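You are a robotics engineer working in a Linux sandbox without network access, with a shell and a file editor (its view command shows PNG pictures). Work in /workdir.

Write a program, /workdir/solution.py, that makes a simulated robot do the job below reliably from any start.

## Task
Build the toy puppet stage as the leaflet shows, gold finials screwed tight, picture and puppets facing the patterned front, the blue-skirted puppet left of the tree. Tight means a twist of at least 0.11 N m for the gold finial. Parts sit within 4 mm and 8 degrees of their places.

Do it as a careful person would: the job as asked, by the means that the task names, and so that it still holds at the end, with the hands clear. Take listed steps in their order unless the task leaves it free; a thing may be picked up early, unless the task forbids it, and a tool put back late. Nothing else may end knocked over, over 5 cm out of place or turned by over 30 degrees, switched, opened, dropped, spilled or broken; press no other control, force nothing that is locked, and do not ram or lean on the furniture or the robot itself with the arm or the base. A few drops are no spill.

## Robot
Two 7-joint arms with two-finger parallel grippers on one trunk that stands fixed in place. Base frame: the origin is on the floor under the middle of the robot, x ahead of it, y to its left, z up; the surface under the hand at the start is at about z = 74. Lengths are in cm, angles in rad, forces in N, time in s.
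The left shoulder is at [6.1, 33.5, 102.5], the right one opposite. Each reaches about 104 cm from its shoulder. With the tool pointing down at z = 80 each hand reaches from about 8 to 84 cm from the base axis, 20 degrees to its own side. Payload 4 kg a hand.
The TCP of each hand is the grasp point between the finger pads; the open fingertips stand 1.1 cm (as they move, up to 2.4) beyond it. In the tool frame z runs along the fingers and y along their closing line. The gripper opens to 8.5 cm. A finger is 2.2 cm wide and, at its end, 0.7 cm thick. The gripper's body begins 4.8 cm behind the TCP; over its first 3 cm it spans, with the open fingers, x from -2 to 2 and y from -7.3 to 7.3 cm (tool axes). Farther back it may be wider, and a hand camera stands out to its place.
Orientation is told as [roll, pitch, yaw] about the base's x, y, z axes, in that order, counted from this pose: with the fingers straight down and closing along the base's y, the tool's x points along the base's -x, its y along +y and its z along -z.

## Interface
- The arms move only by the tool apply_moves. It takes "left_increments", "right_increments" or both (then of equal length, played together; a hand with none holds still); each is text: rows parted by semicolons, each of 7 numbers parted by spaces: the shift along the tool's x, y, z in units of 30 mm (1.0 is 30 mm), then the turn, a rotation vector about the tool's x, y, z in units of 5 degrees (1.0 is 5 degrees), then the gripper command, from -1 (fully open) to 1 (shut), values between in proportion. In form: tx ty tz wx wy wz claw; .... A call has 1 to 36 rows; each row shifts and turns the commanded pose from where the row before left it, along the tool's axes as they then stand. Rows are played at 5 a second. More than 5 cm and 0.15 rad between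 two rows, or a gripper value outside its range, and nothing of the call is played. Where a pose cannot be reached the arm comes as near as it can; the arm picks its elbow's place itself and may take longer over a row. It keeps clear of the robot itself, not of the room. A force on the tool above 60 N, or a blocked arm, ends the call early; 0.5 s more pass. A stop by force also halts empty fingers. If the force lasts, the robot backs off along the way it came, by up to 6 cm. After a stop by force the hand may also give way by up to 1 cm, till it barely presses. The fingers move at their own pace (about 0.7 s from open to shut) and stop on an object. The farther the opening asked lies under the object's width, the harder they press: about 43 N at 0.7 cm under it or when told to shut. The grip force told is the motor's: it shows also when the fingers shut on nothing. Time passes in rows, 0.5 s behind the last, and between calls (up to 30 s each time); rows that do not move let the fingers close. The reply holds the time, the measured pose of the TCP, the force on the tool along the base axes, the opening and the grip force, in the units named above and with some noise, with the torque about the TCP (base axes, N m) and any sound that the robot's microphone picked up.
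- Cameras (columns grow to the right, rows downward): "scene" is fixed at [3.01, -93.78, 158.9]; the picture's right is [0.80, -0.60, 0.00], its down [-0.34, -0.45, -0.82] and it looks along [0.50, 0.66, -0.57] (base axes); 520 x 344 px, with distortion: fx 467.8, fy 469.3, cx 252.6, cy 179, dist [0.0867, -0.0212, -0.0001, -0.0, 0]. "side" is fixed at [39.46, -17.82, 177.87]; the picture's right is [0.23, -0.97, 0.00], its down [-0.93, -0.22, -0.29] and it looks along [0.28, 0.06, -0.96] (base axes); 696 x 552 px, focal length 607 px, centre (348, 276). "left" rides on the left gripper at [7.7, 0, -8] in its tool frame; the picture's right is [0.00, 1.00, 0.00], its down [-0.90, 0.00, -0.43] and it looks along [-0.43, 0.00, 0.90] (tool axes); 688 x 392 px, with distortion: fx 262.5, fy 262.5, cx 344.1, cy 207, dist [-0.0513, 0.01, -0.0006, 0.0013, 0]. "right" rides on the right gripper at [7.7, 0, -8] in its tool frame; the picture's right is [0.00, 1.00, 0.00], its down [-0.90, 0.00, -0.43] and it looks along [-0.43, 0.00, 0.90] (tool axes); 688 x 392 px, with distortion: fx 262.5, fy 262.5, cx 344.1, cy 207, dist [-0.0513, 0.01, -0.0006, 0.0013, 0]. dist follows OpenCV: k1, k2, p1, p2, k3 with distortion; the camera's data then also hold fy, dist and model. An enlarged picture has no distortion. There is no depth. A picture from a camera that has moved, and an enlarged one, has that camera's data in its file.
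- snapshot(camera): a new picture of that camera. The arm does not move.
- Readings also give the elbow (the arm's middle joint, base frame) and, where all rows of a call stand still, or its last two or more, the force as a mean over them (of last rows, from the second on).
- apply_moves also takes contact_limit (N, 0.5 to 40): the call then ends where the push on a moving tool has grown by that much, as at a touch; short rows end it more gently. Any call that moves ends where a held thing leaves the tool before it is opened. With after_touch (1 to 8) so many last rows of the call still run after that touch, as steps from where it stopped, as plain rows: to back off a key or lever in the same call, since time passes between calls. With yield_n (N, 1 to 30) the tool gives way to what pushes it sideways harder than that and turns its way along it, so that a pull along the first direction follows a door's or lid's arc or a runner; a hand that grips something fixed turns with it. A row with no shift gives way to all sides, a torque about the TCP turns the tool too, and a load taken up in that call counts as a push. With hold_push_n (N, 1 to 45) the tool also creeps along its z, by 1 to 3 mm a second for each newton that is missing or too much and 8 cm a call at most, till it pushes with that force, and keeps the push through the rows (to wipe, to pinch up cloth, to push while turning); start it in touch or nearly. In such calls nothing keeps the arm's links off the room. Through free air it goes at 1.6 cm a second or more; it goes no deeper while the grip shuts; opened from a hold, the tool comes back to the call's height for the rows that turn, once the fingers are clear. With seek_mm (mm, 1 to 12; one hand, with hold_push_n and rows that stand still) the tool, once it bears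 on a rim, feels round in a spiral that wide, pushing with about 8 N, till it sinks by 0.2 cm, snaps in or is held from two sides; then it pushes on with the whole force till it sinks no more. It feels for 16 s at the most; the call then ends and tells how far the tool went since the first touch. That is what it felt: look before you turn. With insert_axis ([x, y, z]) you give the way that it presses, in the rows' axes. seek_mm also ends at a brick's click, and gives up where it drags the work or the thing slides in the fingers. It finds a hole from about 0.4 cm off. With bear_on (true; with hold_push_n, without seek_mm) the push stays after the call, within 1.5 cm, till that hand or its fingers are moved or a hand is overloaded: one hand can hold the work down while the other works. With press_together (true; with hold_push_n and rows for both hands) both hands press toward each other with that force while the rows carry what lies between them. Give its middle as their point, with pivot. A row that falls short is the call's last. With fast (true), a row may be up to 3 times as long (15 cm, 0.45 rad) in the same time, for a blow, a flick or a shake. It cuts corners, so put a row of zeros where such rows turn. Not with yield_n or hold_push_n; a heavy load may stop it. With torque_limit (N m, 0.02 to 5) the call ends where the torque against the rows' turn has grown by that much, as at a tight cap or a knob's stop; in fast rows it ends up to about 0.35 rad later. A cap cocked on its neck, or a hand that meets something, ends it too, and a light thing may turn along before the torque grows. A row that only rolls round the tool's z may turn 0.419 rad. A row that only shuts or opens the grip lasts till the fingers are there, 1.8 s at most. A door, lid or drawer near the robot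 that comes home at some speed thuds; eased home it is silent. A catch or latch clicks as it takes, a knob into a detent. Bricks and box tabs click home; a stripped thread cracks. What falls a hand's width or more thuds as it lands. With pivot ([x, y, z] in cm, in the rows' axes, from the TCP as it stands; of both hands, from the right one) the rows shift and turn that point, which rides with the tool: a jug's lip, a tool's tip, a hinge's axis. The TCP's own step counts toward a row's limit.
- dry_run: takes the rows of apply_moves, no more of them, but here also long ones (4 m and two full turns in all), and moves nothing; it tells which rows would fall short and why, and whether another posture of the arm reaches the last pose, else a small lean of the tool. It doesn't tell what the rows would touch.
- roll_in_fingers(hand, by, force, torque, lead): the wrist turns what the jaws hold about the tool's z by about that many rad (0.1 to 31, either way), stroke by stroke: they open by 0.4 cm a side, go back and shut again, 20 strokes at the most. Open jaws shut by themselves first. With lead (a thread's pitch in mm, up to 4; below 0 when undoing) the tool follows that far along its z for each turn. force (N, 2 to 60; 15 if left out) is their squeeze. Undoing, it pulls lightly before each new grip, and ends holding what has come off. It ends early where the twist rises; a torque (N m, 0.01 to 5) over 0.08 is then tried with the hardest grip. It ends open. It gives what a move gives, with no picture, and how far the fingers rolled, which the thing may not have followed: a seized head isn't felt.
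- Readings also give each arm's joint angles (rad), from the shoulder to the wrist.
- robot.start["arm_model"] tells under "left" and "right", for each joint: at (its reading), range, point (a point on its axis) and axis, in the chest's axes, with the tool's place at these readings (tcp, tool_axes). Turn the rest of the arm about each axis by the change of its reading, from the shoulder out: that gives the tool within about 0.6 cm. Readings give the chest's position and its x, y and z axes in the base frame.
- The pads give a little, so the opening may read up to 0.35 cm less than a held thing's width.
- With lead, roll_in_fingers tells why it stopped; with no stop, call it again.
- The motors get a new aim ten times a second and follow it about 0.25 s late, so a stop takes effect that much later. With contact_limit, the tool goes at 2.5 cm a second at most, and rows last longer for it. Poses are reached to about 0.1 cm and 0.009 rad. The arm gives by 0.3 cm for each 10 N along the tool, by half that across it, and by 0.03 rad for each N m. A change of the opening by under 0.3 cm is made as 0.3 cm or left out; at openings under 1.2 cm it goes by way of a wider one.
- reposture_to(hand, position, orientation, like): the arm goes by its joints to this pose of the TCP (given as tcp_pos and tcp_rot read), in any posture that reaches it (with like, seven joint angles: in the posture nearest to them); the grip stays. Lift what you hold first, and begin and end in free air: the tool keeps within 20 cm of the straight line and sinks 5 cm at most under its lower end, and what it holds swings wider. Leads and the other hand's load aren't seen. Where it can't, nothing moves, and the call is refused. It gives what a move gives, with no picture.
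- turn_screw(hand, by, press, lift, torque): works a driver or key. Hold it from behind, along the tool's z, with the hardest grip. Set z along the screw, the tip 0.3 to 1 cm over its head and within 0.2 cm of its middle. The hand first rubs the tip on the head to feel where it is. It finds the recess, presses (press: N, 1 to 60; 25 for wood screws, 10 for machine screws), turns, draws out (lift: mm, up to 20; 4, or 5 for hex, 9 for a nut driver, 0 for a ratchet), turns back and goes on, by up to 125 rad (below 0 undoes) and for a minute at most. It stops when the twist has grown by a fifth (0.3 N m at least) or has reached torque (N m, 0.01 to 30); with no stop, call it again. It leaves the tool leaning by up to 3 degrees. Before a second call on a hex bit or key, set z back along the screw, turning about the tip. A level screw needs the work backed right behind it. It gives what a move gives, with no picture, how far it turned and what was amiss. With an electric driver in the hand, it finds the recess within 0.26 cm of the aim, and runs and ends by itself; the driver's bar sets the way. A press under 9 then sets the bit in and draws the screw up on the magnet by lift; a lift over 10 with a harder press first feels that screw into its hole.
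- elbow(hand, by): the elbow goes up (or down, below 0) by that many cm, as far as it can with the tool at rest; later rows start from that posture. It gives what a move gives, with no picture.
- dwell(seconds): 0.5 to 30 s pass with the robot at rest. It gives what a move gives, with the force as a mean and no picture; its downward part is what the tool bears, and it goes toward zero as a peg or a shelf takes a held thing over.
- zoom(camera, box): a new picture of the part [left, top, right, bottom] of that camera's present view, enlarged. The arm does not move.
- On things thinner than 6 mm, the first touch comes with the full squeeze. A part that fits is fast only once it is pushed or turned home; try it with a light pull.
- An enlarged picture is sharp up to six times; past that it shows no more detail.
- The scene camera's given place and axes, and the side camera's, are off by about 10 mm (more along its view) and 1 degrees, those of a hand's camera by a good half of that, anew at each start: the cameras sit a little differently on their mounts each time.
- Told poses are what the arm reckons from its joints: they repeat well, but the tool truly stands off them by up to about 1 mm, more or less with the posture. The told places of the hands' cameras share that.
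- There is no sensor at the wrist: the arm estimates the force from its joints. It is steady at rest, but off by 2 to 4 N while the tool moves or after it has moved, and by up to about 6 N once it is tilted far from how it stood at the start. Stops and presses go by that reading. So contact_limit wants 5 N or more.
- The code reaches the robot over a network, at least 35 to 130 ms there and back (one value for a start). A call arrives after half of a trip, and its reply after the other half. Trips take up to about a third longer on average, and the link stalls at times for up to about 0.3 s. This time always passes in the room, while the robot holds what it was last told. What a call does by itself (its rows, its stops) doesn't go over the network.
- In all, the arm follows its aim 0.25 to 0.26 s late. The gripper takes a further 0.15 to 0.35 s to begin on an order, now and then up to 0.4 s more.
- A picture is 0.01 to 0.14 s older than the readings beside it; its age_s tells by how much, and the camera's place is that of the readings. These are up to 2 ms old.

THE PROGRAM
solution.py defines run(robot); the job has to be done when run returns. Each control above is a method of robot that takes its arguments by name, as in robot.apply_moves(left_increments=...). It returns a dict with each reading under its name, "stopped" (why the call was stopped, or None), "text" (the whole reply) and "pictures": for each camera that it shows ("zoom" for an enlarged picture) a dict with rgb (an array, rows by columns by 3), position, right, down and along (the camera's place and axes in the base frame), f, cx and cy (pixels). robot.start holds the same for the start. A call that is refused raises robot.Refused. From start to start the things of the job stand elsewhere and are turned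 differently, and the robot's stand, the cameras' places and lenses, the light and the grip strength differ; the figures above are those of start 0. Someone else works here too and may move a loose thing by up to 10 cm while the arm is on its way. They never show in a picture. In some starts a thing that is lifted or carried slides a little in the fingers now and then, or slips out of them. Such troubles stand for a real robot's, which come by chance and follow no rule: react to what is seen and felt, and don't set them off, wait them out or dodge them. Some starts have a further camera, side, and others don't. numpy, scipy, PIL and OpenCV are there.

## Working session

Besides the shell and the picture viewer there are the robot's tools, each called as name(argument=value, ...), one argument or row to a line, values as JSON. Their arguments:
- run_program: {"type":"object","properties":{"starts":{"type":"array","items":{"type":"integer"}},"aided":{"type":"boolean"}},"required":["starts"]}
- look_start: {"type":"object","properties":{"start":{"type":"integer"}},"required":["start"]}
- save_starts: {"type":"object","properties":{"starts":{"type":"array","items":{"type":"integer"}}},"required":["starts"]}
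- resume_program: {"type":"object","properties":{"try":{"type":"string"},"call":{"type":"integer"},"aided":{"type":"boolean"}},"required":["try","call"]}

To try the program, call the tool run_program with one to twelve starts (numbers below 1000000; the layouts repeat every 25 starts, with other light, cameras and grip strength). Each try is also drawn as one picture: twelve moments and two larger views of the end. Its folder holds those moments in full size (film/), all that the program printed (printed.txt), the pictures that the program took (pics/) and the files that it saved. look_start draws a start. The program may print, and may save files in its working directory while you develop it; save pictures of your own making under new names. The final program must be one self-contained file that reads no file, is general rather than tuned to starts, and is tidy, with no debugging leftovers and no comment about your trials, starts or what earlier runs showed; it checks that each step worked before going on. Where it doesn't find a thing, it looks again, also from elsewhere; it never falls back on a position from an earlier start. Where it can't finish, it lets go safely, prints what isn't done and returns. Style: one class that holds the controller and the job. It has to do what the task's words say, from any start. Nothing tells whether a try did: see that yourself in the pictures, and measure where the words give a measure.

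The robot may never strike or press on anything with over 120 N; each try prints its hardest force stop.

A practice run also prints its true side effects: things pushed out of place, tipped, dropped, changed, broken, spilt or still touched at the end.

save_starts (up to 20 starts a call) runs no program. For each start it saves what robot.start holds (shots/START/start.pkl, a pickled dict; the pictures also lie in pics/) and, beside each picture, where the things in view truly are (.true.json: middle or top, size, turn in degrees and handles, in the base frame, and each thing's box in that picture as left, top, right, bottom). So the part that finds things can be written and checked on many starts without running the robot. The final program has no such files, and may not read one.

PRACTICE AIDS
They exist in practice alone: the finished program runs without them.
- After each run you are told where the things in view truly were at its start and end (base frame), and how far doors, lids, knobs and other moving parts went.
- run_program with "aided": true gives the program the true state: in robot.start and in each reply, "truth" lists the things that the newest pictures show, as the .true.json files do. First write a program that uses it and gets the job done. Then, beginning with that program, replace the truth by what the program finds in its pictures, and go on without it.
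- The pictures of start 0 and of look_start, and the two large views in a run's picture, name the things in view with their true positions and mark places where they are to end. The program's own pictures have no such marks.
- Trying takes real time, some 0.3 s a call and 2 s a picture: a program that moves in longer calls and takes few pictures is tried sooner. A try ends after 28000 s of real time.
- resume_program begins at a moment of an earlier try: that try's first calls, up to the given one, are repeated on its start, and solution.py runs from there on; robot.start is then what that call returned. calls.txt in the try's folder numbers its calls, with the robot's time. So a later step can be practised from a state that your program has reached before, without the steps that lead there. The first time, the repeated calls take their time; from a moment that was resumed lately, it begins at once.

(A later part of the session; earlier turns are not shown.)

```bash
cd /workdir/work && ls && wc -l src/*.py stage.py && cat mk.sh && cat ../solution.py | head -30
```

```text
R_post.npy
__pycache__
arm.py
cal0.py
cal_start0.npy
dev.py
devrun.py
droptest.py
ed.py
entries.py
fall.py
full_wrapper.py
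key.sh
m.png
m0.txt
m1.png
m1.txt
m2.png
m_blue.png
m_fini.png
m_gabl.png
m_post.png
mk.sh
mock.py
mont.py
mount1.pkl
mount12.pkl
mount3.pkl
mount7.pkl
o1.txt
o2.txt
off.py
ov.py
pupdata.pkl
resid.py
side0.png
side12.png
side18.png
side24.png
side6.png
slides.py
src
src_020
src_025
src_029
src_030
src_032
src_036
src_039
src_047
stage.py
summ.py
summ.txt
t.py
t1.py
t10.py
t11.py
t12.py
t13.py
t14.py
t15.py
t16.py
t17.py
t18.py
t19.py
t2.py
t20.py
t3.py
t4.py
t5.py
t6.py
t7.py
t8.py
t9.py
tight.py
why.py
x_torque.py
   215 src/a_geometry.py
   124 src/b_kit.py
   376 src/c_seeing.py
   186 src/d_arm.py
   212 src/e_plan.py
  1113 src/f_job.py
  2236 stage.py
  4462 total
#!/bin/sh
cd /workdir/work; python - <<'PY'
import glob
open('stage.py','w').write('\n\n'.join(open(f).read().strip('\n')+'\n' for f in sorted(glob.glob('src/*.py'))).replace('\n\n\n    # ----','\n\n    # ----'))
PY
import sys; sys.path.insert(0,'/workdir/work')
from devrun import *
def run(robot):
    b=start(robot,stop='install right post')
    guarded(b.build)
```

```bash
cd /workdir/work && cat src/a_geometry.py src/b_kit.py
```

```text
"""Builds the toy puppet stage in the order of its leaflet.

Every part is modelled as a few coloured convex pieces. A colour template finds a part in the
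hand cameras' pictures and a fit of its outline measures it. While one hand holds a part over
its place, the other looks at both from two sides, so that only their offset has to be right.

Lengths are in cm. Poses are 4 x 4 matrices. A part's x points to its back, y to the left, z up.
"""
import contextlib
import itertools
from types import SimpleNamespace as Record

import cv2
import numpy as np
from numpy.linalg import inv, norm
from scipy.spatial import ConvexHull
from scipy.spatial.transform import Rotation

HANDS = ("left", "right")
OTHER = {"left": "right", "right": "left"}
SIDE = {"left": 1, "right": -1}
X, Y, Z = np.eye(3)
TOOL_DOWN = np.diag([-1.0, 1.0, -1.0])
TABLE_Z = 74.0


# ---------------------------------------------------------------------------------- poses

def turn(vector):
    return cv2.Rodrigues(np.asarray(vector, float))[0]


def turn_of(matrix):
    sine = (matrix[[2, 0, 1], [1, 2, 0]] - matrix[[1, 2, 0], [2, 0, 1]]) / 2
    cosine = (np.trace(matrix[:3, :3]) - 1) / 2
    if cosine < -0.99:
        return Rotation.from_matrix(matrix[:3, :3]).as_rotvec()
    return unit(sine) * np.arctan2(norm(sine), cosine)


def unit(vectors):
    return vectors / (norm(vectors, axis=-1, keepdims=True) + 1e-12)


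def square_to(axis):
    """Two directions at right angles to an axis and to each other."""
    first = np.cross(axis, (0.6, 0.48, 0.64))
    return unit(np.array([first, np.cross(axis, first)]))


def pose(position=(0, 0, 0), rotation=np.eye(3)):
    result = np.eye(4)
    result[:3, :3], result[:3, 3] = rotation, position
    return result


def shifted(frame, offset):
    return pose(offset) @ frame


def place(frame, points):
    return np.asarray(points, float) @ frame[:3, :3].T + frame[:3, 3]


def about(point, vector):
    """The motion that turns by a rotation vector about a point."""
    rotation = turn(vector)
    return pose(point - rotation @ point, rotation)


def between(first, second, share):
    step = turn_of(first[:3, :3].T @ second[:3, :3])
    return pose(first[:3, 3] + share * (second[:3, 3] - first[:3, 3]),
                first[:3, :3] @ turn(share * step))


def apart(first, second):
    """The distance and the angle between poses."""
    cosine = (np.sum(first[..., :3, :3] * second[..., :3, :3], axis=(-1, -2)) - 1) / 2
    return norm(first[..., :3, 3] - second[..., :3, 3], axis=-1), np.arccos(np.clip(cosine, -1, 1))


def line(first, second, step=1.5, twist=0.07):
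    """Poses on the straight way from one pose to another, without the first."""
    length, angle = apart(first, second)
    count = int(max(length / step, angle / twist)) + 1
    return [between(first, second, (k + 1) / count) for k in range(count)]


def heading(frame):
    return np.arctan2(frame[1, 0] - frame[0, 1], frame[0, 0] + frame[1, 1])


def upright(frame):
    return pose(frame[:3, 3], turn(heading(frame) * Z))


def facing_as(frame, model):
    """A pose, turned about its own z until it faces as another does."""
    return frame @ pose(rotation=turn(-heading(inv(model) @ frame) * Z))


def spaced(reach, step):
    count = int(round(reach / step))
    return np.arange(-count, count + 1) * step


def grid(*axes):
    return np.stack(np.meshgrid(*axes, indexing="ij"), -1).reshape(-1, len(axes)).astype(float)


# --------------------------------------------------------------------------------- shapes

def block(x, y, z):
    """Corners of a box; a single number is a half width."""
    return grid(*[(-side, side) if np.isscalar(side) else side for side in (x, y, z)])


def lathe(profile, squash=1.0, shift=(0, 0, 0), count=16):
    """A body of revolution about z from (radius, height) pairs."""
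    angles = np.arange(count) * 2 * np.pi / count
    ring = np.c_[squash * np.cos(angles), np.sin(angles), 0 * angles] * (1 + 3.3 / count ** 2)
    return np.vstack([radius * ring + height * Z for radius, height in profile]) + shift


def plate(x, outline):
    """A prism along x from the (y, z) outline of its left half."""
    return np.array([(depth, side * y, z) for depth in x for y, z in outline for side in (1, -1)])


def limb(start, end, radius):
    ring = lathe([(radius, 0)], count=8)[:, :2] @ square_to(np.subtract(end, start))
    return np.vstack([ring + start, ring + end])


def piece(colour, points, role="solid", rounding=(0, 0, 0)):
    """A convex piece: a "solid", the mouth of a "hole" in that colour, or a "vague" pattern."""
    return Record(colour=colour, points=points, role=role, rounding=rounding)


def shape(pieces, grain, turns=1, sweep=2 * np.pi):
    """Gathers the faces and edges of a part's pieces. grain is the size of its details; it is
    searched for in so many turns over a sweep of angles."""
    faces, starts, edges = [], [], []
    for index, item in enumerate(pieces):
        hull = ConvexHull(item.points)
        _, distinct = np.unique(hull.equations.round(5) + 0.0, axis=0, return_index=True)
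        starts.append(len(faces))
        faces.extend(hull.equations[distinct])
        for one, neighbours in enumerate(hull.neighbors):
            for corner, two in enumerate(neighbours):
                if one < two and norm(hull.equations[one] - hull.equations[two]) > 1e-5:
                    ends = item.points[np.delete(hull.simplices[one], corner)]
                    edges.append(np.r_[ends.ravel(), hull.equations[[one, two]].ravel(), index])
    edges = np.array(edges)
    corners = np.vstack([item.points for item in pieces])
    low, high = corners.min(0), corners.max(0)
    skin = np.vstack([np.linspace(edge[:3], edge[3:6], int(norm(edge[:3] - edge[3:6]) / 1.2) + 2)
                      for edge in edges])
    return Record(
        skin=skin[np.unique((skin / 0.7).round(), axis=0, return_index=True)[1]],
        faces=np.array(faces), starts=np.array(starts), ends=edges[:, :6].reshape(-1, 2, 3),
        sides=edges[:, 6:14].reshape(-1, 2, 4), owner=edges[:, 14].astype(int),
        colour=np.array([list(COLOURS).index(item.colour) for item in pieces]),
        hole=np.array([item.role == "hole" for item in pieces]),
        vague=np.array([item.role == "vague" for item in pieces]),
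        rounding=np.array([item.rounding for item in pieces]),
        low=np.array([item.points.min(0) for item in pieces]),
        high=np.array([item.points.max(0) for item in pieces]),
        corners=corners[ConvexHull(corners).vertices], middle=(low + high) / 2,
        radius=norm(high - low) / 2, grain=grain, yaws=(np.arange(turns) / turns - 0.5) * sweep,
        yaw_step=sweep / turns)


def resting(form, rotation):
    """The pose of a turned shape that rests on the height 0, with its middle over the origin."""
    lowest = ((form.corners - form.middle) @ rotation[2]).min()
    return pose(-lowest * Z, rotation) @ pose(-form.middle)


def cast(form, origin, rays):
    """How far unit rays go before they meet a shape, and which piece they meet."""
    slope = rays @ form.faces[:, :3].T + 1e-12
    reach = -(form.faces[:, :3] @ origin + form.faces[:, 3]) / slope
    enter = np.maximum.reduceat(np.where(slope < 0, reach, -np.inf), form.starts, axis=1)
    leave = np.minimum.reduceat(np.where(slope > 0, reach, np.inf), form.starts, axis=1)
    enter[(enter > leave) | (enter < 0)] = np.inf
    return enter.min(1), enter.argmin(1)


def distance(form, points):
    """A close lower bound of the points' distances from a shape."""
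    heights = points @ form.faces[:, :3].T + form.faces[:, 3]
    by_faces = np.maximum.reduceat(heights, form.starts, axis=1)
    outside = np.maximum(form.low - points[:, None], points[:, None] - form.high)
    by_boxes = norm(np.maximum(outside, 0), axis=2)
    return np.where(by_faces > 0, np.maximum(by_faces, by_boxes), by_faces).min(1)


# log(red / green), log(green / blue) and log(brightness) against the table: means, spreads
COLOURS = {
    "red": ((0.75, 0.08, -0.45), (0.22, 0.18, 0.6)),
    "gold": ((0.17, 0.67, -0.2), (0.08, 0.22, 0.6)),
    "wood": ((0.12, 0.25, -0.05), (0.055, 0.09, 0.65)),
    "brown": ((0.235, 0.13, -0.45), (0.065, 0.08, 0.55)),
    "umber": ((0.3, 0.33, -0.9), (0.1, 0.15, 0.55)),
    "black": ((0.05, 0.05, -1.2), (0.1, 0.16, 0.35)),
    "green": ((-0.33, 0.28, -0.65), (0.14, 0.13, 0.55)),
    "lime": ((-0.18, 0.37, 0.15), (0.06, 0.14, 0.55)),
    "cream": ((0.0, 0.05, 0.35), (0.04, 0.06, 0.28)),
    "blue": ((-0.14, -0.28, -0.4), (0.09, 0.12, 0.5)),
    "paper": ((-0.06, -0.08, 0.65), (0.06, 0.09, 0.19)),
    "ink": ((0.15, 0.03, -0.65), (0.09, 0.1, 0.35)),
}
TONE, SPREAD = np.array(list(COLOURS.values()), np.float32).transpose(1, 0, 2)
# ------------------------------------------------------------------------------------ kit

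FILM = 0.004
ROUND, ROUND_SIDES = (0.13, 0.13, 0.13), (0.13, 0.13, 0)
SIDES = (1, -1)
POST_AT, STUD_AT = (4.2, 12.5), (4.2, 12.56)
TRESTLE_AT = (-3.8, 9.2)
FIGURE_STEP = 5.65
FLUTES, THREAD, PITCH = 10, 6 * 2 * np.pi, 0.08
BOARD_HEIGHT = {"floor": 2.4, "post holder": 2.2, "figure holder": 2.2}


def floor_shape():
    sockets = [block(a, b, (0, 2 * FILM)) + (at[0], side * at[1], 0) for side in SIDES
               for at, a, b in ((POST_AT, 0.65, 0.65), (TRESTLE_AT, 1.05, 0.55))]
    return shape([piece("umber", block(7, 14.8, (-2.4, 0))),
                  piece("brown", block(7, 14.8, (0, FILM)))]
                 + [piece("brown", mouth, "hole") for mouth in sockets], 1.2, turns=24)


def holder_shape(depth, width):
    return shape([piece("wood", block(depth / 2, width / 2, (-2.2, 0)))], 1.2, turns=24)


def leaflet_shape():
    lean = pose(0.6 * Z, turn(np.radians(29) * Y))
    prints = [block((-FILM, 0), y, z) for y, z in (((-17.3, -2.9), (1.55, 8.35)),
                                                   ((6.7, 13.5), (2.8, 9)))]
    return shape([piece("paper", place(lean, block((0, 0.3), 21, (0, 29.8))))]
                 + [piece("ink", place(lean, patch)) for patch in prints], 1.5, 14, 1.6)


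def post_shape():
    bands = [piece("gold", block(1 + FILM, 1 + FILM, z), rounding=ROUND_SIDES)
             for z in ((0.65, 1.85), (13.15, 14.35))]
    stud = piece("gold", lathe([(0.24, 15), (0.24, 17.66), (0.13, 17.8)],
                               shift=(POST_AT[1] - STUD_AT[1]) * Y, count=12))
    diamond = plate((-1 - FILM, 1 + FILM), [(0, -0.52), (0.52, 0), (0, 0.52)])
    diamonds = [piece("gold", diamond + z * Z) for z in 3.1 + 2.2 * np.arange(5)]
    groove = piece("red", block(0.3, (1, 1 + 2 * FILM), (2, 13)), "hole")
    return shape([piece("red", block(1, 1, (0, 15)), rounding=ROUND),
                  piece("wood", block(0.6, 0.6, (-1.7, 0))), stud, groove, *bands, *diamonds],
                 0.4, turns=36)


def backdrop_shape():
    board = plate((-0.25, 0.25), [(11.75, 0), (12.05, 0.3), (12.05, 14.8)])
    paints = [("red", 11.67, (4, 14.55), "solid"), ("cream", 10.7, (4, 13.6), "solid"),
              ("green", 11.67, (0.27, 4), "solid"), ("green", 11.8, (3.4, 5.3), "vague")]
    return shape([piece("wood", board)]
                 + [piece(colour, block((-0.25 - (k + 1) * FILM, -0.25), y, z), role)
                    for k, (colour, y, z, role) in enumerate(paints)], 0.6, turns=48)


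def gable_shape():
    crest = plate((-0.65, 0.65), [(8.6, 1.6), (7.4, 2.25), (0.2, 5.4)])
    holes = [piece("red", block(0.27, 0.27, (1.6, 1.6 + FILM)) + side * STUD_AT[1] * Y, "hole")
             for side in SIDES]
    return shape([piece("red", block(1, 13.7, (0, 1.6)), rounding=ROUND), piece("gold", crest),
                  *holes], 0.6, turns=48)


def finial_shape():
    body = lathe([(0.92, 0), (1.245, 0.33), (1.245, 1.44), (0.1, 2.9)])
    return shape([piece("gold", body)], 0.3, turns=12)


def trestle_shape():
    horns = [block(sorted((side * 0.95, side * 2.2)), 0.7, (0, 4.2)) for side in SIDES]
    caps = [block(sorted((side * (0.95 - FILM), side * (2.2 + FILM))), 0.7 + FILM,
                  (3.75, 4.2 + FILM)) for side in SIDES]
    return shape([piece("black", block(2.2, 0.7, (0, 2.4)), rounding=ROUND),
                  piece("wood", block(1, 0.5, (-1.7, 0)))]
                 + [piece("black", horn, rounding=ROUND) for horn in horns]
                 + [piece("gold", cap, rounding=ROUND) for cap in caps], 0.35, turns=16)


def trunk_shape():
    angles = np.linspace(-1, 1, 9) * np.arcsin(1.4 / 1.65)
    body = np.array([(side * 1.65 * np.cos(a), y, 1.65 * np.sin(a))
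                     for side in SIDES for a in angles for y in (-8.45, 8.45)])
    ends = [piece("wood", block(0.9, sorted((side * 8.45, side * 9.9)), 0.9), rounding=[0.06] * 3)
            for side in SIDES]
    holes = [piece("lime", lathe([(0.34, 1.4), (0.34, 1.4 + FILM)], shift=k * FIGURE_STEP * Y,
                                 count=12), "hole") for k in (-1, 0, 1)]
    return shape([piece("lime", body), *ends, *holes], 0.6, turns=36)


def pin():
    return piece("gold", lathe([(0.18, -1.77), (0.3, -1.6), (0.3, 0)], count=12))


def puppet_shape(skirt, skin):
    pairs = []
    for side in SIDES:
        elbow = (0, side * 1.55, 3.17)
        pairs += [piece(skin, limb((0, side, 4.7), elbow, 0.27)),
                  piece("gold", limb(elbow, (-0.97, side * 0.77, 2.78), 0.18)),
                  piece("gold", limb((0.25, side * 0.6, 5.9), (0.25, side * 0.6, 6.9), 0.28))]
    return shape([piece(skirt, lathe([(1.33, 0), (0.86, 2.85)], count=12)),
                  piece("gold", lathe([(0.83, 2.85), (0.83, 3.25)], count=12)),
                  piece("black", lathe([(0.8, 3.25), (1, 4.4), (0.55, 4.9)], 0.78, count=12)),
                  piece(skin, lathe([(0.45, 4.9), (0.76, 5.9), (0.76, 6.9)], 1.1, -0.05 * X, 12)),
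                  piece(skin, limb((-0.75, 0, 6.6), (-1.2, 0, 6.1), 0.15)),
                  piece("black", lathe([(0.35, 5.6), (0.72, 6.2), (0.72, 6.9)], 1, 0.38 * X, 12)),
                  piece("gold", lathe([(0.92, 6.9), (0.85, 7.7), (0.2, 8.8)], count=12)),
                  pin(), *pairs], 0.35, turns=24)


def tree_shape():
    rim = [(1.7, 0), (2.8, 2.7), (2.6, 4.2), (0.85, 8.0), (0.02, 9.4)]
    leaf = [(1.47, 0.25), (2.42, 2.8), (2.27, 4.1), (0.6, 7.9), (0.02, 8.9)]
    return shape([piece("gold", plate((-0.3, 0.3), rim)),
                  piece("green", plate((-0.3 - FILM, 0.3 + FILM), leaf)), pin()], 0.4, turns=24)


SHAPES = {
    "floor": floor_shape(), "post holder": holder_shape(16, 17),
    "figure holder": holder_shape(15.5, 26), "leaflet": leaflet_shape(),
    "post": post_shape(), "backdrop": backdrop_shape(),
    "gable": gable_shape(), "finial": finial_shape(), "trestle": trestle_shape(),
    "trunk": trunk_shape(), "tree": tree_shape(), "blue puppet": puppet_shape("blue", "cream"),
    "red puppet": puppet_shape("brown", "red"),
}
```

```bash
cd /workdir/work && cat src/c_seeing.py src/d_arm.py
```

```text
# --------------------------------------------------------------------------------- seeing

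def tones(colours):
    logs = np.log(colours + 0.06)
    return np.stack([logs[..., 0] - logs[..., 1], logs[..., 1] - logs[..., 2], logs.mean(-1)], -1)


def likeness(tone, colour):
    """From 0 to 1: how well tones suit a colour."""
    misfit = (((tone - TONE[colour]) / SPREAD[colour]) ** 2).sum(-1)
    return 1 / (1 + (misfit / 3.5) ** 3)


def camera_of(picture):
    axes = np.transpose([picture["right"], picture["down"], picture["along"]])
    return pose(picture["position"], Rotation.from_matrix(axes).as_matrix())


def project(view, points):
    """Column, row and depth of points in a picture."""
    local = (points - view.pose[:3, 3]) @ view.pose[:3, :3]
    depth = local[..., 2]
    scale = view.f / np.maximum(depth, 0.5)
    return local[..., 0] * scale + view.cx, local[..., 1] * scale + view.cy, depth


def rays_of(view, columns, rows):
    local = np.c_[(columns - view.cx) / view.f, (rows - view.cy) / view.f, np.ones(len(rows))]
    return unit(local) @ view.pose[:3, :3].T


def pixels(view, points):
    """The pixels that points fall on, and whether the picture shows them past the robot."""
    column, row, depth = project(view, points)
    height, width = view.cover.shape
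    inside = (column > 3) & (column < width - 4) & (row > 3) & (row < height - 4) & (depth > 2)
    row, column = (np.where(inside, value + 0.5, 0).astype(int) for value in (row, column))
    return row, column, inside & (view.cover[row, column] > depth)


def table_grey(view, rgb):
    """The bare table's colour, which all colours in that camera's pictures are taken against."""
    row, column, seen = pixels(view, grid(np.arange(52, 80), np.arange(-50, 35), [TABLE_Z]))
    colours = np.float64(rgb[row[seen], column[seen]])
    tint = np.ptp(np.log(colours + 10), axis=1)
    return np.median(colours[tint <= np.median(tint)], 0)


def ball_depth(eye, rays, balls):
    """How far rays go before they meet one of the robot's balls."""
    centres, radii = np.float32(balls[:, :3] - eye), np.float32(balls[:, 3] * 1.1 + 0.1)
    span, middle = norm(centres, axis=1), unit(rays.mean(0))
    cone = np.arccos(np.clip((rays @ middle).min(), -1, 1))
    near = (span > radii + 1.2) & (np.arccos(np.clip(unit(centres) @ middle, -1, 1))
                                   < cone + 1.6 * radii / span)
    along = np.float32(rays) @ centres[near].T
    met = (along > 0) & (along ** 2 > (span ** 2 - radii ** 2)[near])
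    return np.where(met, along, np.inf).min(1, initial=np.inf)


def robot_cover(view, balls, size):
    """The depth at which the robot's own links block each pixel."""
    rows, columns = (np.arange(2, side, 5) for side in size)
    rays = rays_of(view, *grid(rows, columns).T[::-1])
    depth = ball_depth(view.pose[:3, 3], rays, balls) * (rays @ view.pose[:3, 2])
    return cv2.resize(np.float32(depth.reshape(len(rows), -1)), size[::-1],
                      interpolation=cv2.INTER_NEAREST)


def colour_maps(view):
    if view.maps is None:
        tone = tones(cv2.GaussianBlur(view.image, (0, 0), 0.7))
        view.maps = np.array([likeness(tone, k) for k in range(len(COLOURS))], np.float16)
    return view.maps


def template(form, frame, view, level=None, count=160):
    """Points of a part's look from a camera: in its colours within, not in them just outside.

    Whatever lies under the height `level` is taken as hidden in a socket.
    """
    eye = view.pose[:3, 3]
    ahead = unit(place(frame, form.middle) - eye)
    across = unit(np.cross(ahead, Z + 0.01 * X))
    lens = Record(pose=pose(eye, np.c_[across, np.cross(ahead, across), ahead]), cx=0, cy=0,
                  f=norm(place(frame, form.middle) - eye) / form.grain)
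    column, row, _ = project(lens, place(frame, form.corners))
    axes = [np.arange(max(v.min(), -45) - 1.5, min(v.max(), 45) + 2) for v in (column, row)]
    size = [len(axis) for axis in axes]
    rays = rays_of(lens, *grid(*axes).T)
    depth, hit = cast(form, place(inv(frame), eye), rays @ frame[:3, :3])
    inside = np.isfinite(depth)
    depth[~inside] = 0
    if level is not None:
        inside &= eye[2] + rays[:, 2] * depth > level
    colour = np.where(inside, form.colour[hit] + 1, 0)
    near_colour, near_depth = (
        cv2.dilate((value * inside).astype(np.float32).reshape(size), np.ones((3, 3))).ravel()
        for value in (colour, depth))
    colour = np.where(inside, colour, near_colour).astype(int) - 1
    inner = inside & ~form.hole[hit]
    weight = np.where(inner, np.maximum(np.bincount(colour[inner], minlength=len(COLOURS)),
                                        10)[colour] ** -0.4, 0)
    ring = ~inside & (colour >= 0)
    weight = weight / (weight.sum() + 1e-9) - 0.7 * ring / max(ring.sum(), 1)
    order = np.lexsort((np.random.default_rng(0).random(len(weight)), weight))
    total = np.cumsum(np.abs(weight[order]))
    picked = order[np.searchsorted(total, (np.arange(count) + 0.5) / count * total[-1])]
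    points = eye + rays[picked] * np.where(inside, depth, near_depth)[picked, None]
    return Record(points=place(inv(frame), points), colour=colour[picked],
                  weight=np.sign(weight[picked]) * total[-1] / count)


def copies(frame, offsets):
    frames = np.repeat(frame[None], len(offsets), 0)
    frames[:, :3, 3] += offsets
    return frames


def agreement(views, templates, frames):
    """How well the pictures bear out each of several poses of a part: about 0 to 1."""
    score, shown = 0, 0
    for view, look in zip(views, templates):
        points = look.points @ frames[:, :3, :3].transpose(0, 2, 1) + frames[:, None, :3, 3]
        row, column, seen = pixels(view, points)
        score = score + (colour_maps(view)[look.colour, row, column] * seen) @ look.weight
        shown = shown + seen @ np.maximum(look.weight, 0)
    return score / np.maximum(shown, 0.6)


def match(form, views, frames, shifts, axis, level=None):
    """The best pose among `frames` moved by `shifts`, refined by turning about `axis`."""
    def best_of(templates, trials):
        scores = agreement(views, templates, trials)
        return scores.max(), trials[scores.argmax()]

    def looks(frame):
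        return [template(form, frame, view, level) for view in views]

    nearby = grid(spaced(2, 1), spaced(2, 1)) @ square_to(axis)
    found = sorted((best_of(looks(frame), copies(frame, shifts)) for frame in frames),
                   key=lambda entry: -entry[0])[:3]
    for k, (score, frame) in enumerate(found):
        for step in (0.7 * form.grain, 0.3 * form.grain):
            twists = spaced(2, 1) * step / form.radius * 1.5
            trials = [copies(about(place(frame, form.middle), twist * axis) @ frame,
                             nearby * step) for twist in twists]
            score, frame = best_of(looks(frame), np.vstack(trials))
        found[k] = score, frame
    return max(found, key=lambda entry: entry[0])


def home_in(form, views, frame):
    """Improves a rough pose in all six freedoms, by the pictures' colours alone."""
    draws = np.random.default_rng(0).normal(size=(6, 300, 6)) * np.repeat([1, 1.5 / form.radius], 3)
    for steps in draws * np.geomspace(1, 0.2, 6)[:, None, None]:
        centred, looks = frame @ pose(form.middle), [template(form, frame, view) for view in views]
        trials = centred @ np.array([nudge(step) for step in steps]) @ pose(-form.middle)
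        step = steps[np.argsort(-agreement(views, looks, trials))[:8]].mean(0)
        frame = centred @ nudge(step) @ pose(-form.middle)
    return frame


def heat_map(form, views, rest, places):
    """The turns of a resting part, and how well each suits the pictures at each of many places."""
    middle, count = places.mean(0), int(np.clip(10 * form.radius, 60, 160))
    frames, heat = [pose(rotation=turn(yaw * Z)) @ resting(form, rest) for yaw in form.yaws], []
    for frame in frames:
        looks = [template(form, shifted(frame, middle), view, None, count) for view in views]
        heat.append(agreement(views, looks, copies(frame, places)))
    return frames, np.array(heat)


def likely_places(form, views, rest, places, count):
    """The few of many places, each with a turn, that look most like a part resting there."""
    (frames, heat), peaks = heat_map(form, views, rest, places), []
    for _ in range(count):
        k, best = np.unravel_index(heat.argmax(), heat.shape)
        peaks.append(shifted(frames[k], places[best]))
        heat[:, norm(places - places[best], axis=1) < 4 + 0.3 * form.radius] = -9
    return peaks


def likely_turns(form, views, rests, places):
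    """The ways in which a part may well lie near a known place."""
    options = [(row.max(), shifted(frame, places[row.argmax()])) for rest in rests
               for frame, row in zip(*heat_map(form, views, rest, places))]
    options.sort(key=lambda option: -option[0])
    return [frame for score, frame in options[:24] if score >= options[0][0] - 0.15]


def masked(view, parts):
    """A picture without the places that some parts take up in it."""
    cover = view.cover.copy()
    for part in parts:
        column, row, depth = project(view, place(part.pose, part.form.corners))
        if depth.min() > 2:
            cv2.fillConvexPoly(cover, cv2.convexHull(np.int32(np.c_[column, row] + 0.5)), 0)
    return Record(**{**vars(view), "cover": cover})


def blocked(eye, points, parts, margin=0.2):
    """Which points a camera cannot see for the parts in front of them."""
    reach, rays = norm(points - eye, axis=1), unit(points - eye)
    hidden = np.zeros(len(points), bool)
    for part in parts:
        near = norm(np.cross(rays, place(part.pose, part.form.middle) - eye), axis=1)
        near = near < part.form.radius
        if near.any():
            depth, _ = cast(part.form, place(inv(part.pose), eye), rays[near] @ part.pose[:3, :3])
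            hidden[near] |= depth < reach[near] - margin
    return hidden


def doubt(sights):
    """How unsure a point's place over the table is, when it is seen along some lines."""
    sights = np.reshape(sights, (-1, 3))
    known = np.diag([0.02, 0.02, 0.1]) + len(sights) * np.eye(3) - sights.T @ sights
    return np.sqrt(np.trace(inv(known)[:2, :2]))


def outline(part, view, parts):
    """Visible points of a part's outline, with the outward normal and inner colour of each."""
    form, eye = part.form, place(inv(part.pose), view.pose[:3, 3])
    facing = form.sides[..., :3] @ eye + form.sides[..., 3] > 0
    edges = np.flatnonzero(facing[:, 0] != facing[:, 1])
    start, span = form.ends[edges, 0], form.ends[edges, 1] - form.ends[edges, 0]
    spacing = max(0.1, 5 * norm(eye - form.middle) / view.f)
    counts = np.ceil(norm(span, axis=1) / spacing).astype(int)
    of = np.repeat(np.arange(len(edges)), counts)
    share = (np.arange(len(of)) - (np.cumsum(counts) - counts)[of] + 0.5) / counts[of]
    points, owner = start[of] + share[:, None] * span[of], form.owner[edges][of]
    length = norm(np.cross(span[of], unit(points - eye)), axis=1) / counts[of]
    normal = unit(np.cross(span[of], points - eye))
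    normal *= np.sign((normal * form.sides[edges, :, :3].sum(1)[of]).sum(1))[:, None]
    rounded = np.abs(normal) * form.rounding[owner]
    points -= normal * (rounded.sum(1) - norm(rounded, axis=1))[:, None]
    normal[form.hole[owner]] *= -1
    keep = np.flatnonzero(pixels(view, place(part.pose, points))[2] & (length > 0.02))
    keep = keep[~blocked(view.pose[:3, 3], place(part.pose, points[keep]), parts)]
    (depth, beside), (inner_depth, inner) = (
        cast(form, eye, unit(points[keep] + offset * normal[keep] - eye)) for offset in (0.07, -0.12))
    colour, hole = form.colour[owner[keep]], form.hole[owner[keep]] | form.hole[beside]
    seam = np.isfinite(depth) & ((form.colour[beside] == colour) & ~hole | form.vague[beside])
    keep = keep[~seam & np.isfinite(inner_depth) & (form.colour[inner] == colour) & ~form.vague[inner]]
    return Record(points=place(part.pose, points[keep]), length=length[keep],
                  normal=normal[keep] @ part.pose[:3, :3].T, colour=form.colour[owner[keep]])


def find_edges(view, edge, reach):
    """Adds to each outline point the offsets and strengths of the three best edges near it."""
    column, row, depth = project(view, edge.points)
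    normal = edge.normal @ view.pose[:3, :2]
    scale = view.f / (depth * norm(normal, axis=1))
    step = max(0.6, reach * np.median(scale) / 16)
    normal, offsets = unit(normal), spaced(20, 1) * step
    image = cv2.GaussianBlur(view.image, (0, 0), max(0.7, 0.6 * step))
    profile = 0
    for aside in (-2, 0, 2):
        at = [centre[:, None] + normal[:, k, None] * offsets + sign * aside * normal[:, 1 - k, None]
              for k, centre, sign in ((0, column, 1), (1, row, -1))]
        profile = profile + cv2.remap(image, *np.float32(at), cv2.INTER_LINEAR,
                                      borderMode=cv2.BORDER_REPLICATE) / 3
    slope = norm(profile[:, 2:] - profile[:, :-2], axis=2) / (profile[:, 1:-1].mean(2) + 0.3)
    like = likeness(tones(profile), edge.colour[:, None])
    before, peak, after = slope[:, 1:-3], slope[:, 2:-2], slope[:, 3:-1]
    strength = np.tanh(peak / 0.25) * (0.1 + like[:, :-6]) * (1 - 0.6 * like[:, 6:])
    strength *= (peak > before) & (peak >= after)
    where = offsets[3:-3] + step * (after - before) / (2 * (2 * peak - before - after) + 1e-9)
    best = np.argsort(-strength, axis=1)[:, :3]
    edge.strength = np.take_along_axis(strength, best, 1)
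    edge.offset = np.take_along_axis(where, best, 1) / scale[:, None] * (edge.strength > 0)
    edge.noise = np.hypot(0.02, 0.7 / scale)


def leverage(frame, edge):
    """How outline points move along their normals with a small motion of a frame."""
    arms = np.cross(edge.points - frame[:3, 3], edge.normal)
    return np.c_[edge.normal @ frame[:3, :3], arms @ frame[:3, :3]]


def nudge(step):
    return pose(step[:3], turn(step[3:]))


def in_view(part, view):
    column, row, depth = project(view, place(part.pose, part.form.middle))
    height, width = view.cover.shape
    margin = 1.5 * part.form.radius * view.f / max(depth - part.form.radius, 1)
    return -margin < column < width + margin and -margin < row < height + margin


def fit(freedoms, views, parts, reaches=(0.45, 0.18), mounts=None):
    """Moves parts so that their outlines lie on the pictures' edges.

    `freedoms` holds (group, frame, spreads): how far a group of parts may move together along
    and about the frame's axes. Each picture may be a little off by itself; with `mounts`, the
    cameras' places on the hands are fitted too. A part's `fit` tells how much of its visible
    outline was found, and its `seen` how long that outline is.
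    """
    groups, frames, spreads = (list(column) for column in zip(*freedoms))
    member = {part.name: [any(other is part for other in group) for group in groups]
              for part in parts}
    moving = [part for part in parts if any(member[part.name])]
    spreads += [(0.08,) * 3 + (0.0015,) * 3] * len(views)
    spreads += [(0.7,) * 3 + (0.015,) * 3] * (2 if mounts else 0)
    stiffness = np.ravel(spreads) ** -2.0
    moved = np.zeros(len(stiffness))
    for part in moving:
        part.fit = part.seen = 0.0
    for reach in reaches:
        edges = []
        for (v, view), (p, part) in itertools.product(enumerate(views), enumerate(moving)):
            edge = outline(part, view, parts) if in_view(part, view) else None
            if edge and len(edge.points):
                find_edges(view, edge, reach)
                slopes = np.zeros((len(edge.points), len(spreads), 6))
                for g in np.flatnonzero(member[part.name]):
                    slopes[:, g] = leverage(frames[g], edge)
                slopes[:, len(groups) + v] = -leverage(view.pose, edge)
                if mounts:
                    slopes[:, HANDS.index(view.hand) - 2] = slopes[:, len(groups) + v]
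                worth = edge.length * 2 / (1 + edge.length.sum() / 8)
                edges.append((slopes.reshape(len(slopes), -1), edge.offset, edge.strength,
                              edge.noise, edge.length, worth, np.full(len(slopes), p)))
        if not edges:
            return
        slopes, offset, strength, noise, length, worth, owner = map(np.concatenate, zip(*edges))
        step = np.zeros(len(stiffness))
        for blur in np.r_[reach * 0.6 * 0.72 ** np.arange(8), 0, 0]:
            width = np.hypot(blur, 1.5 * noise)[:, None]
            odds = strength * np.exp(-0.5 * ((offset - (slopes @ step)[:, None]) / width) ** 2)
            found = odds.sum(1) / (odds.sum(1) + 0.1)
            target = (odds * offset).sum(1) / (odds.sum(1) + 1e-12)
            weighted = slopes.T * (found * worth / (noise ** 2 + (blur / 3) ** 2))
            step = np.linalg.solve(weighted @ slopes + np.diag(stiffness),
                                   weighted @ target - stiffness * moved)
        moved += step
        steps = step.reshape(-1, 6)
        for g, group in enumerate(groups):
            change = frames[g] @ nudge(steps[g]) @ inv(frames[g])
            frames[g] = change @ frames[g]
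            for part in group:
                part.pose = change @ part.pose
        for p, part in enumerate(moving):
            part.seen = length[owner == p].sum()
            part.fit = (found * length)[owner == p].sum() / (part.seen + 1)
        for v, view in enumerate(views):
            shared = steps[HANDS.index(view.hand) - 2] if mounts else 0
            view.pose = view.pose @ nudge(steps[len(groups) + v] + shared)
        for k, hand in enumerate(HANDS if mounts else ()):
            mounts[hand] = mounts[hand] @ nudge(steps[k - 2])


def fluting(view, finial):
    """The ripple of light and shade round a finial's cone. Its phase turns with the flutes."""
    angles, radii = grid(np.arange(120) * np.pi / 60, np.linspace(0.4, 1.1, 12)).T
    cone = np.c_[radii * np.cos(angles), radii * np.sin(angles), 3.03 - 1.275 * radii]
    row, column, _ = pixels(view, finial.pose[:3, 3] + cone)
    shade = np.log(view.image[row, column].sum(1) + 0.1).reshape(120, -1)
    return np.fft.fft(shade, axis=0)[FLUTES - 2:FLUTES + 3]


def borne_out(parts):
    """The share of some fitted parts' outlines that was found; middling if little was in view."""
    return (sum(part.fit * part.seen for part in parts) + 1.5) / (sum(part.seen for part in parts) + 3)


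def trial(part, frame, spreads, views, parts, reaches):
    """A copy of a part, fitted from a guessed pose and given a score by outline and colours."""
    guess = Record(**{**vars(part), "pose": frame})
    others = [item for item in parts if item is not part]
    fit([([guess], *spreads)], [Record(**vars(view)) for view in views], others + [guess], reaches)
    looks = [template(part.form, guess.pose, view) for view in views]
    guess.score = guess.fit + agreement(views, looks, guess.pose[None])[0]
    return guess
# ---------------------------------------------------------------------------- arm and hand

WIDEST = 8.5
CAMERA_AT = (7.7, 0, -8)
ROOMY = 4.0


def fingertip(opening):
    """How far the fingertips stand beyond the TCP."""
    return np.sqrt(5.71 ** 2 - (opening / 2 - 0.49) ** 2) - 3.2


def hand_balls(opening):
    """The gripper, its camera and the wrist as balls (x, y, z, radius) in the tool frame."""
    lean = np.arcsin((np.clip(opening, 0, WIDEST) / 2 - 0.49) / 5.71)
    swing = np.array([np.sin(lean), np.cos(lean)]) * 5.71
    shut = 0.72 - lean
    inner, outer = np.array([1.27, -7.66]), np.array([3.06, -8.3])
    knee = outer + 3.17 * np.array([np.cos(shut - 0.12), np.sin(shut - 0.12)])
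    tip, face = fingertip(opening), opening / 2
    chains = [((face + 0.35, tip - 0.35), (face + 0.35, tip - 3.4), 6, (-0.75, 0, 0.75), 0.35),
              ((face + 0.85, tip - 1.3), (face + 0.95, tip - 4.2), 4, (-0.3, 0.3), 0.55),
              (outer + swing, knee, 6, (-0.65, 0.65), 0.72),
              (inner + swing + (0.6, 0), inner + swing + (1, 0), 1, (-0.65, 0.65), 0.72),
              (inner + 0.85 * swing + (0.15, 0), inner, 5, (-1.4, 0, 1.4), 0.55),
              ((knee + outer) / 2, outer, 2, (-0.65, 0.65), 0.8)]
    balls = [(x, side * y, z, radius) for start, end, count, across, radius in chains
             for y, z in np.linspace(start, end, count) for x in across for side in SIDES]
    balls += [(0, y, -6.9, 2.1) for y in (-1.6, 1.6)]
    balls += [(0, 0, z, 3.9) for z in (-11, -14, -17, -20)]
    balls += [(0, 0, z, 4.7) for z in (-24, -27.5, -31)]
    balls += [(x, y, -10.1, 2) for x in (-4.2, 5.5, 8.2) for y in (-0.8, 0.8)]
    balls += [(5.9, y, -15.2, 2.1) for y in (-2.8, 0, 2.8)]
    return np.array(balls)


def arm_of(model, chest):
    """An arm's joints as twists in the base frame, with its shoulder and its links' lengths."""
    axes, points = unit(np.array(model["axis"])) @ chest[:3, :3].T, place(chest, model["point"])
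    twists = np.zeros((7, 4, 4))
    twists[:, :3, :3], twists[:, :3, 3] = np.cross(np.eye(3), axes[:, None]), np.cross(points, axes)
    rotation = Rotation.from_matrix(np.transpose(model["tool_axes"])).as_matrix()
    low, high = np.transpose(model["range"])
    arm = Record(at=np.array(model["at"]), low=low, high=high, twists=twists,
                 squares=twists @ twists, tool=chest @ pose(model["tcp"], rotation),
                 lines=np.stack([np.c_[points, np.ones(7)], np.c_[axes, np.zeros(7)]], 2))
    tool, points, axes = forward(arm, np.zeros(7))
    arm.upper, arm.lower, arm.hand = np.diff(np.r_[points[[1, 3, 5], 2], tool[2, 3]])
    arm.shoulder, arm.reach = np.r_[points[0, :2], points[1, 2]], arm.upper + arm.lower - 0.5
    arm.signs, arm.stretched = np.sign(axes[range(7), [2, 1] * 3 + [2]]), tool[:3, :3]
    return arm


def forward(arm, joints):
    """The tool's pose, and a point and the direction of each joint's axis."""
    angles = (joints - arm.at)[:, None, None]
    steps = np.eye(4) + np.sin(angles) * arm.twists + (1 - np.cos(angles)) * arm.squares
    frames = np.array(list(itertools.accumulate(steps, np.matmul)))
    lines = frames @ arm.lines
    return frames[-1] @ arm.tool, lines[:, :3, 0], lines[:, :3, 1]


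def wrist_of(arm, tools):
    """From the shoulder to the wrist."""
    return tools[..., :3, 3] - arm.hand * tools[..., :3, 2] - arm.shoulder


def within_reach(arm, tool):
    """The pose, drawn level toward the shoulder if the arm is too short for it."""
    wrist = wrist_of(arm, tool)
    spare = np.sqrt(max((arm.reach - 0.1) ** 2 - wrist[2] ** 2, 0)) - norm(wrist[:2])
    return shifted(tool, min(spare, 0) * unit(wrist * (1, 1, 0)))


def leant_back(arm, tool):
    """The pose, tilted about the TCP toward the shoulder if the arm is too short for it."""
    pull = within_reach(arm, tool)[:3, 3] - tool[:3, 3]
    return within_reach(arm, about(tool[:3, 3], np.cross(pull, tool[:3, 2]) / arm.hand) @ tool)


def postures(arm, tool):
    """The joint angles that give a pose, with the elbow swung to various sides."""
    def angles(frames):
        return np.c_[np.arctan2(frames[:, 1, 2], frames[:, 0, 2]), np.arccos(frames[:, 2, 2]),
                     np.arctan2(frames[:, 2, 1], -frames[:, 2, 0])]

    wrist = wrist_of(arm, tool)
    span, ahead = min(norm(wrist), arm.reach), unit(wrist)
    out = np.clip((arm.upper ** 2 - arm.lower ** 2 + span ** 2) / (2 * span), 0, arm.upper - 0.1)
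    aside, swings = unit(np.cross(Z, ahead)), spaced(1.2, 0.15)[:, None]
    elbows = out * ahead + np.sqrt(arm.upper ** 2 - out ** 2) * (
        np.cos(swings) * np.cross(ahead, aside) + np.sin(swings) * aside)
    first, second = unit(elbows), unit(span * ahead - elbows)
    hinge = unit(np.cross(first, second))
    upper, lower = (np.stack([np.cross(hinge, link), hinge, link], 2) for link in (first, second))
    joints = np.c_[angles(upper), np.arccos((first * second).sum(1)),
                   angles(lower.transpose(0, 2, 1) @ tool[:3, :3] @ arm.stretched.T)]
    for first in (0, 4):
        flipped = joints.copy()
        flipped[:, first:first + 3] = joints[:, first:first + 3] * (1, -1, 1) + (np.pi, 0, np.pi)
        joints = np.vstack([joints, flipped])
    joints = (joints * arm.signs + np.pi) % (2 * np.pi) - np.pi
    return joints[((joints > arm.low + 0.12) & (joints < arm.high - 0.12)).all(1)]


def strain(arm, joints):
    """A cost for postures near the joints' stops, twisted, or with the elbow swung out or back."""
    room = np.minimum(joints - arm.low, arm.high - joints)[..., [0, 1, 2, 4, 5, 6]]
    twisted = np.maximum(np.abs(joints[..., [0, 2, 4]]) - (1.4, 1.0, 1.3), 0)
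    return ((10 * np.maximum(0.5 - room, 0) ** 2).sum(-1) + twisted ** 2 @ (2, 2, 0.3)
            + 2 * (np.sin(joints[..., 1]) * np.sin(joints[..., 2])) ** 2
            + 8 * np.maximum(0.4 - joints[..., 1], 0) ** 2)


def easiest(arm, tool):
    """The posture of least strain for a pose, or None."""
    options = postures(arm, tool)
    return options[strain(arm, options).argmin()] if len(options) else None


def follow(arm, joints, path):
    """The postures in which an arm follows a path with the least motion.

    None if a joint would come to its stop, or whirl round near a singular posture.
    """
    low = np.minimum(arm.low + 0.1, joints - 0.03)
    high = np.maximum(arm.high - 0.1, joints + 0.03)
    trail = []
    for goal in path:
        tool, points, axes = forward(arm, joints)
        error = np.r_[goal[:3, 3] - tool[:3, 3], 30 * turn_of(goal[:3, :3] @ tool[:3, :3].T)]
        slopes = np.c_[np.cross(axes, tool[:3, 3] - points), 30 * axes]
        step = slopes @ np.linalg.solve(slopes.T @ slopes + 0.5 * np.eye(6), error)
        joints = joints + step
        joints[3] = max(joints[3], 0.15)
        if ((joints < low) | (joints > high)).any() or norm(error) > 8 or norm(step[::2]) > 0.3:
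            return None
        trail.append(joints)
    return np.array(trail)


def link_balls(arm, joints):
    """The upper arm and the forearm as balls in the base frame."""
    points = forward(arm, joints)[1]
    return np.vstack([np.linspace([*arm.shoulder, 6], [*points[3], 7], 8),
                      np.linspace([*points[3], 6.5], [*points[5], 5.5], 7)[1:]])


def carried(balls, tools):
    """Balls of the tool frame at each of several poses of the tool."""
    tools = np.reshape(tools, (-1, 4, 4))
    centres = balls[:, :3] @ tools[:, :3, :3].transpose(0, 2, 1) + tools[:, None, :3, 3]
    return np.dstack([centres, np.tile(balls[:, 3], (len(tools), 1))])


def clearance(balls, parts):
    """For each set of balls, the least gap to the parts, up to what counts as roomy."""
    centres, radii = balls[..., :3].reshape(-1, 3), balls[..., 3].ravel()
    gaps = np.full(len(radii), ROOMY)
    for part in parts:
        local, form = place(inv(part.pose), centres), part.form
        outside = np.maximum(form.low.min(0) - local, local - form.high.max(0)).max(1)
        near = outside - radii < gaps
        if near.any():
            gaps[near] = np.minimum(gaps[near], distance(form, local[near]) - radii[near])
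    return gaps.reshape(balls.shape[:-1]).min(-1)


def ball_gap(balls, others):
    """For each set of balls, the least gap to some other balls."""
    spans = (balls[..., :3] ** 2).sum(-1)[..., None] + (others[:, :3] ** 2).sum(1)
    spans = np.sqrt(np.maximum(spans - 2 * balls[..., :3] @ others[:, :3].T, 0))
    return (spans - balls[..., 3:] - others[:, 3]).min((-1, -2))


def paced(path, gaps, longest):
    """One pose a row along a path, slowly at its ends and where things are near."""
    lengths, angles = apart(path[:-1], path[1:])
    swept = lengths + 12 * angles
    from_end = np.minimum(np.cumsum(swept), np.cumsum(swept[::-1])[::-1])
    stride = np.minimum(1.2 + 1.1 * np.maximum(gaps[1:], 0), 0.8 + 0.6 * from_end)
    rows = np.max([swept / stride, lengths / longest, angles / 0.14], 0)
    clock = np.r_[0, np.cumsum(rows + 1e-6)]
    marks = np.interp(np.linspace(0, clock[-1], int(clock[-1]) + 2)[1:], clock, range(len(path)))
    starts = np.minimum(marks.astype(int), len(path) - 2)
    return [between(path[k], path[k + 1], mark - k) for k, mark in zip(starts, marks)]
```

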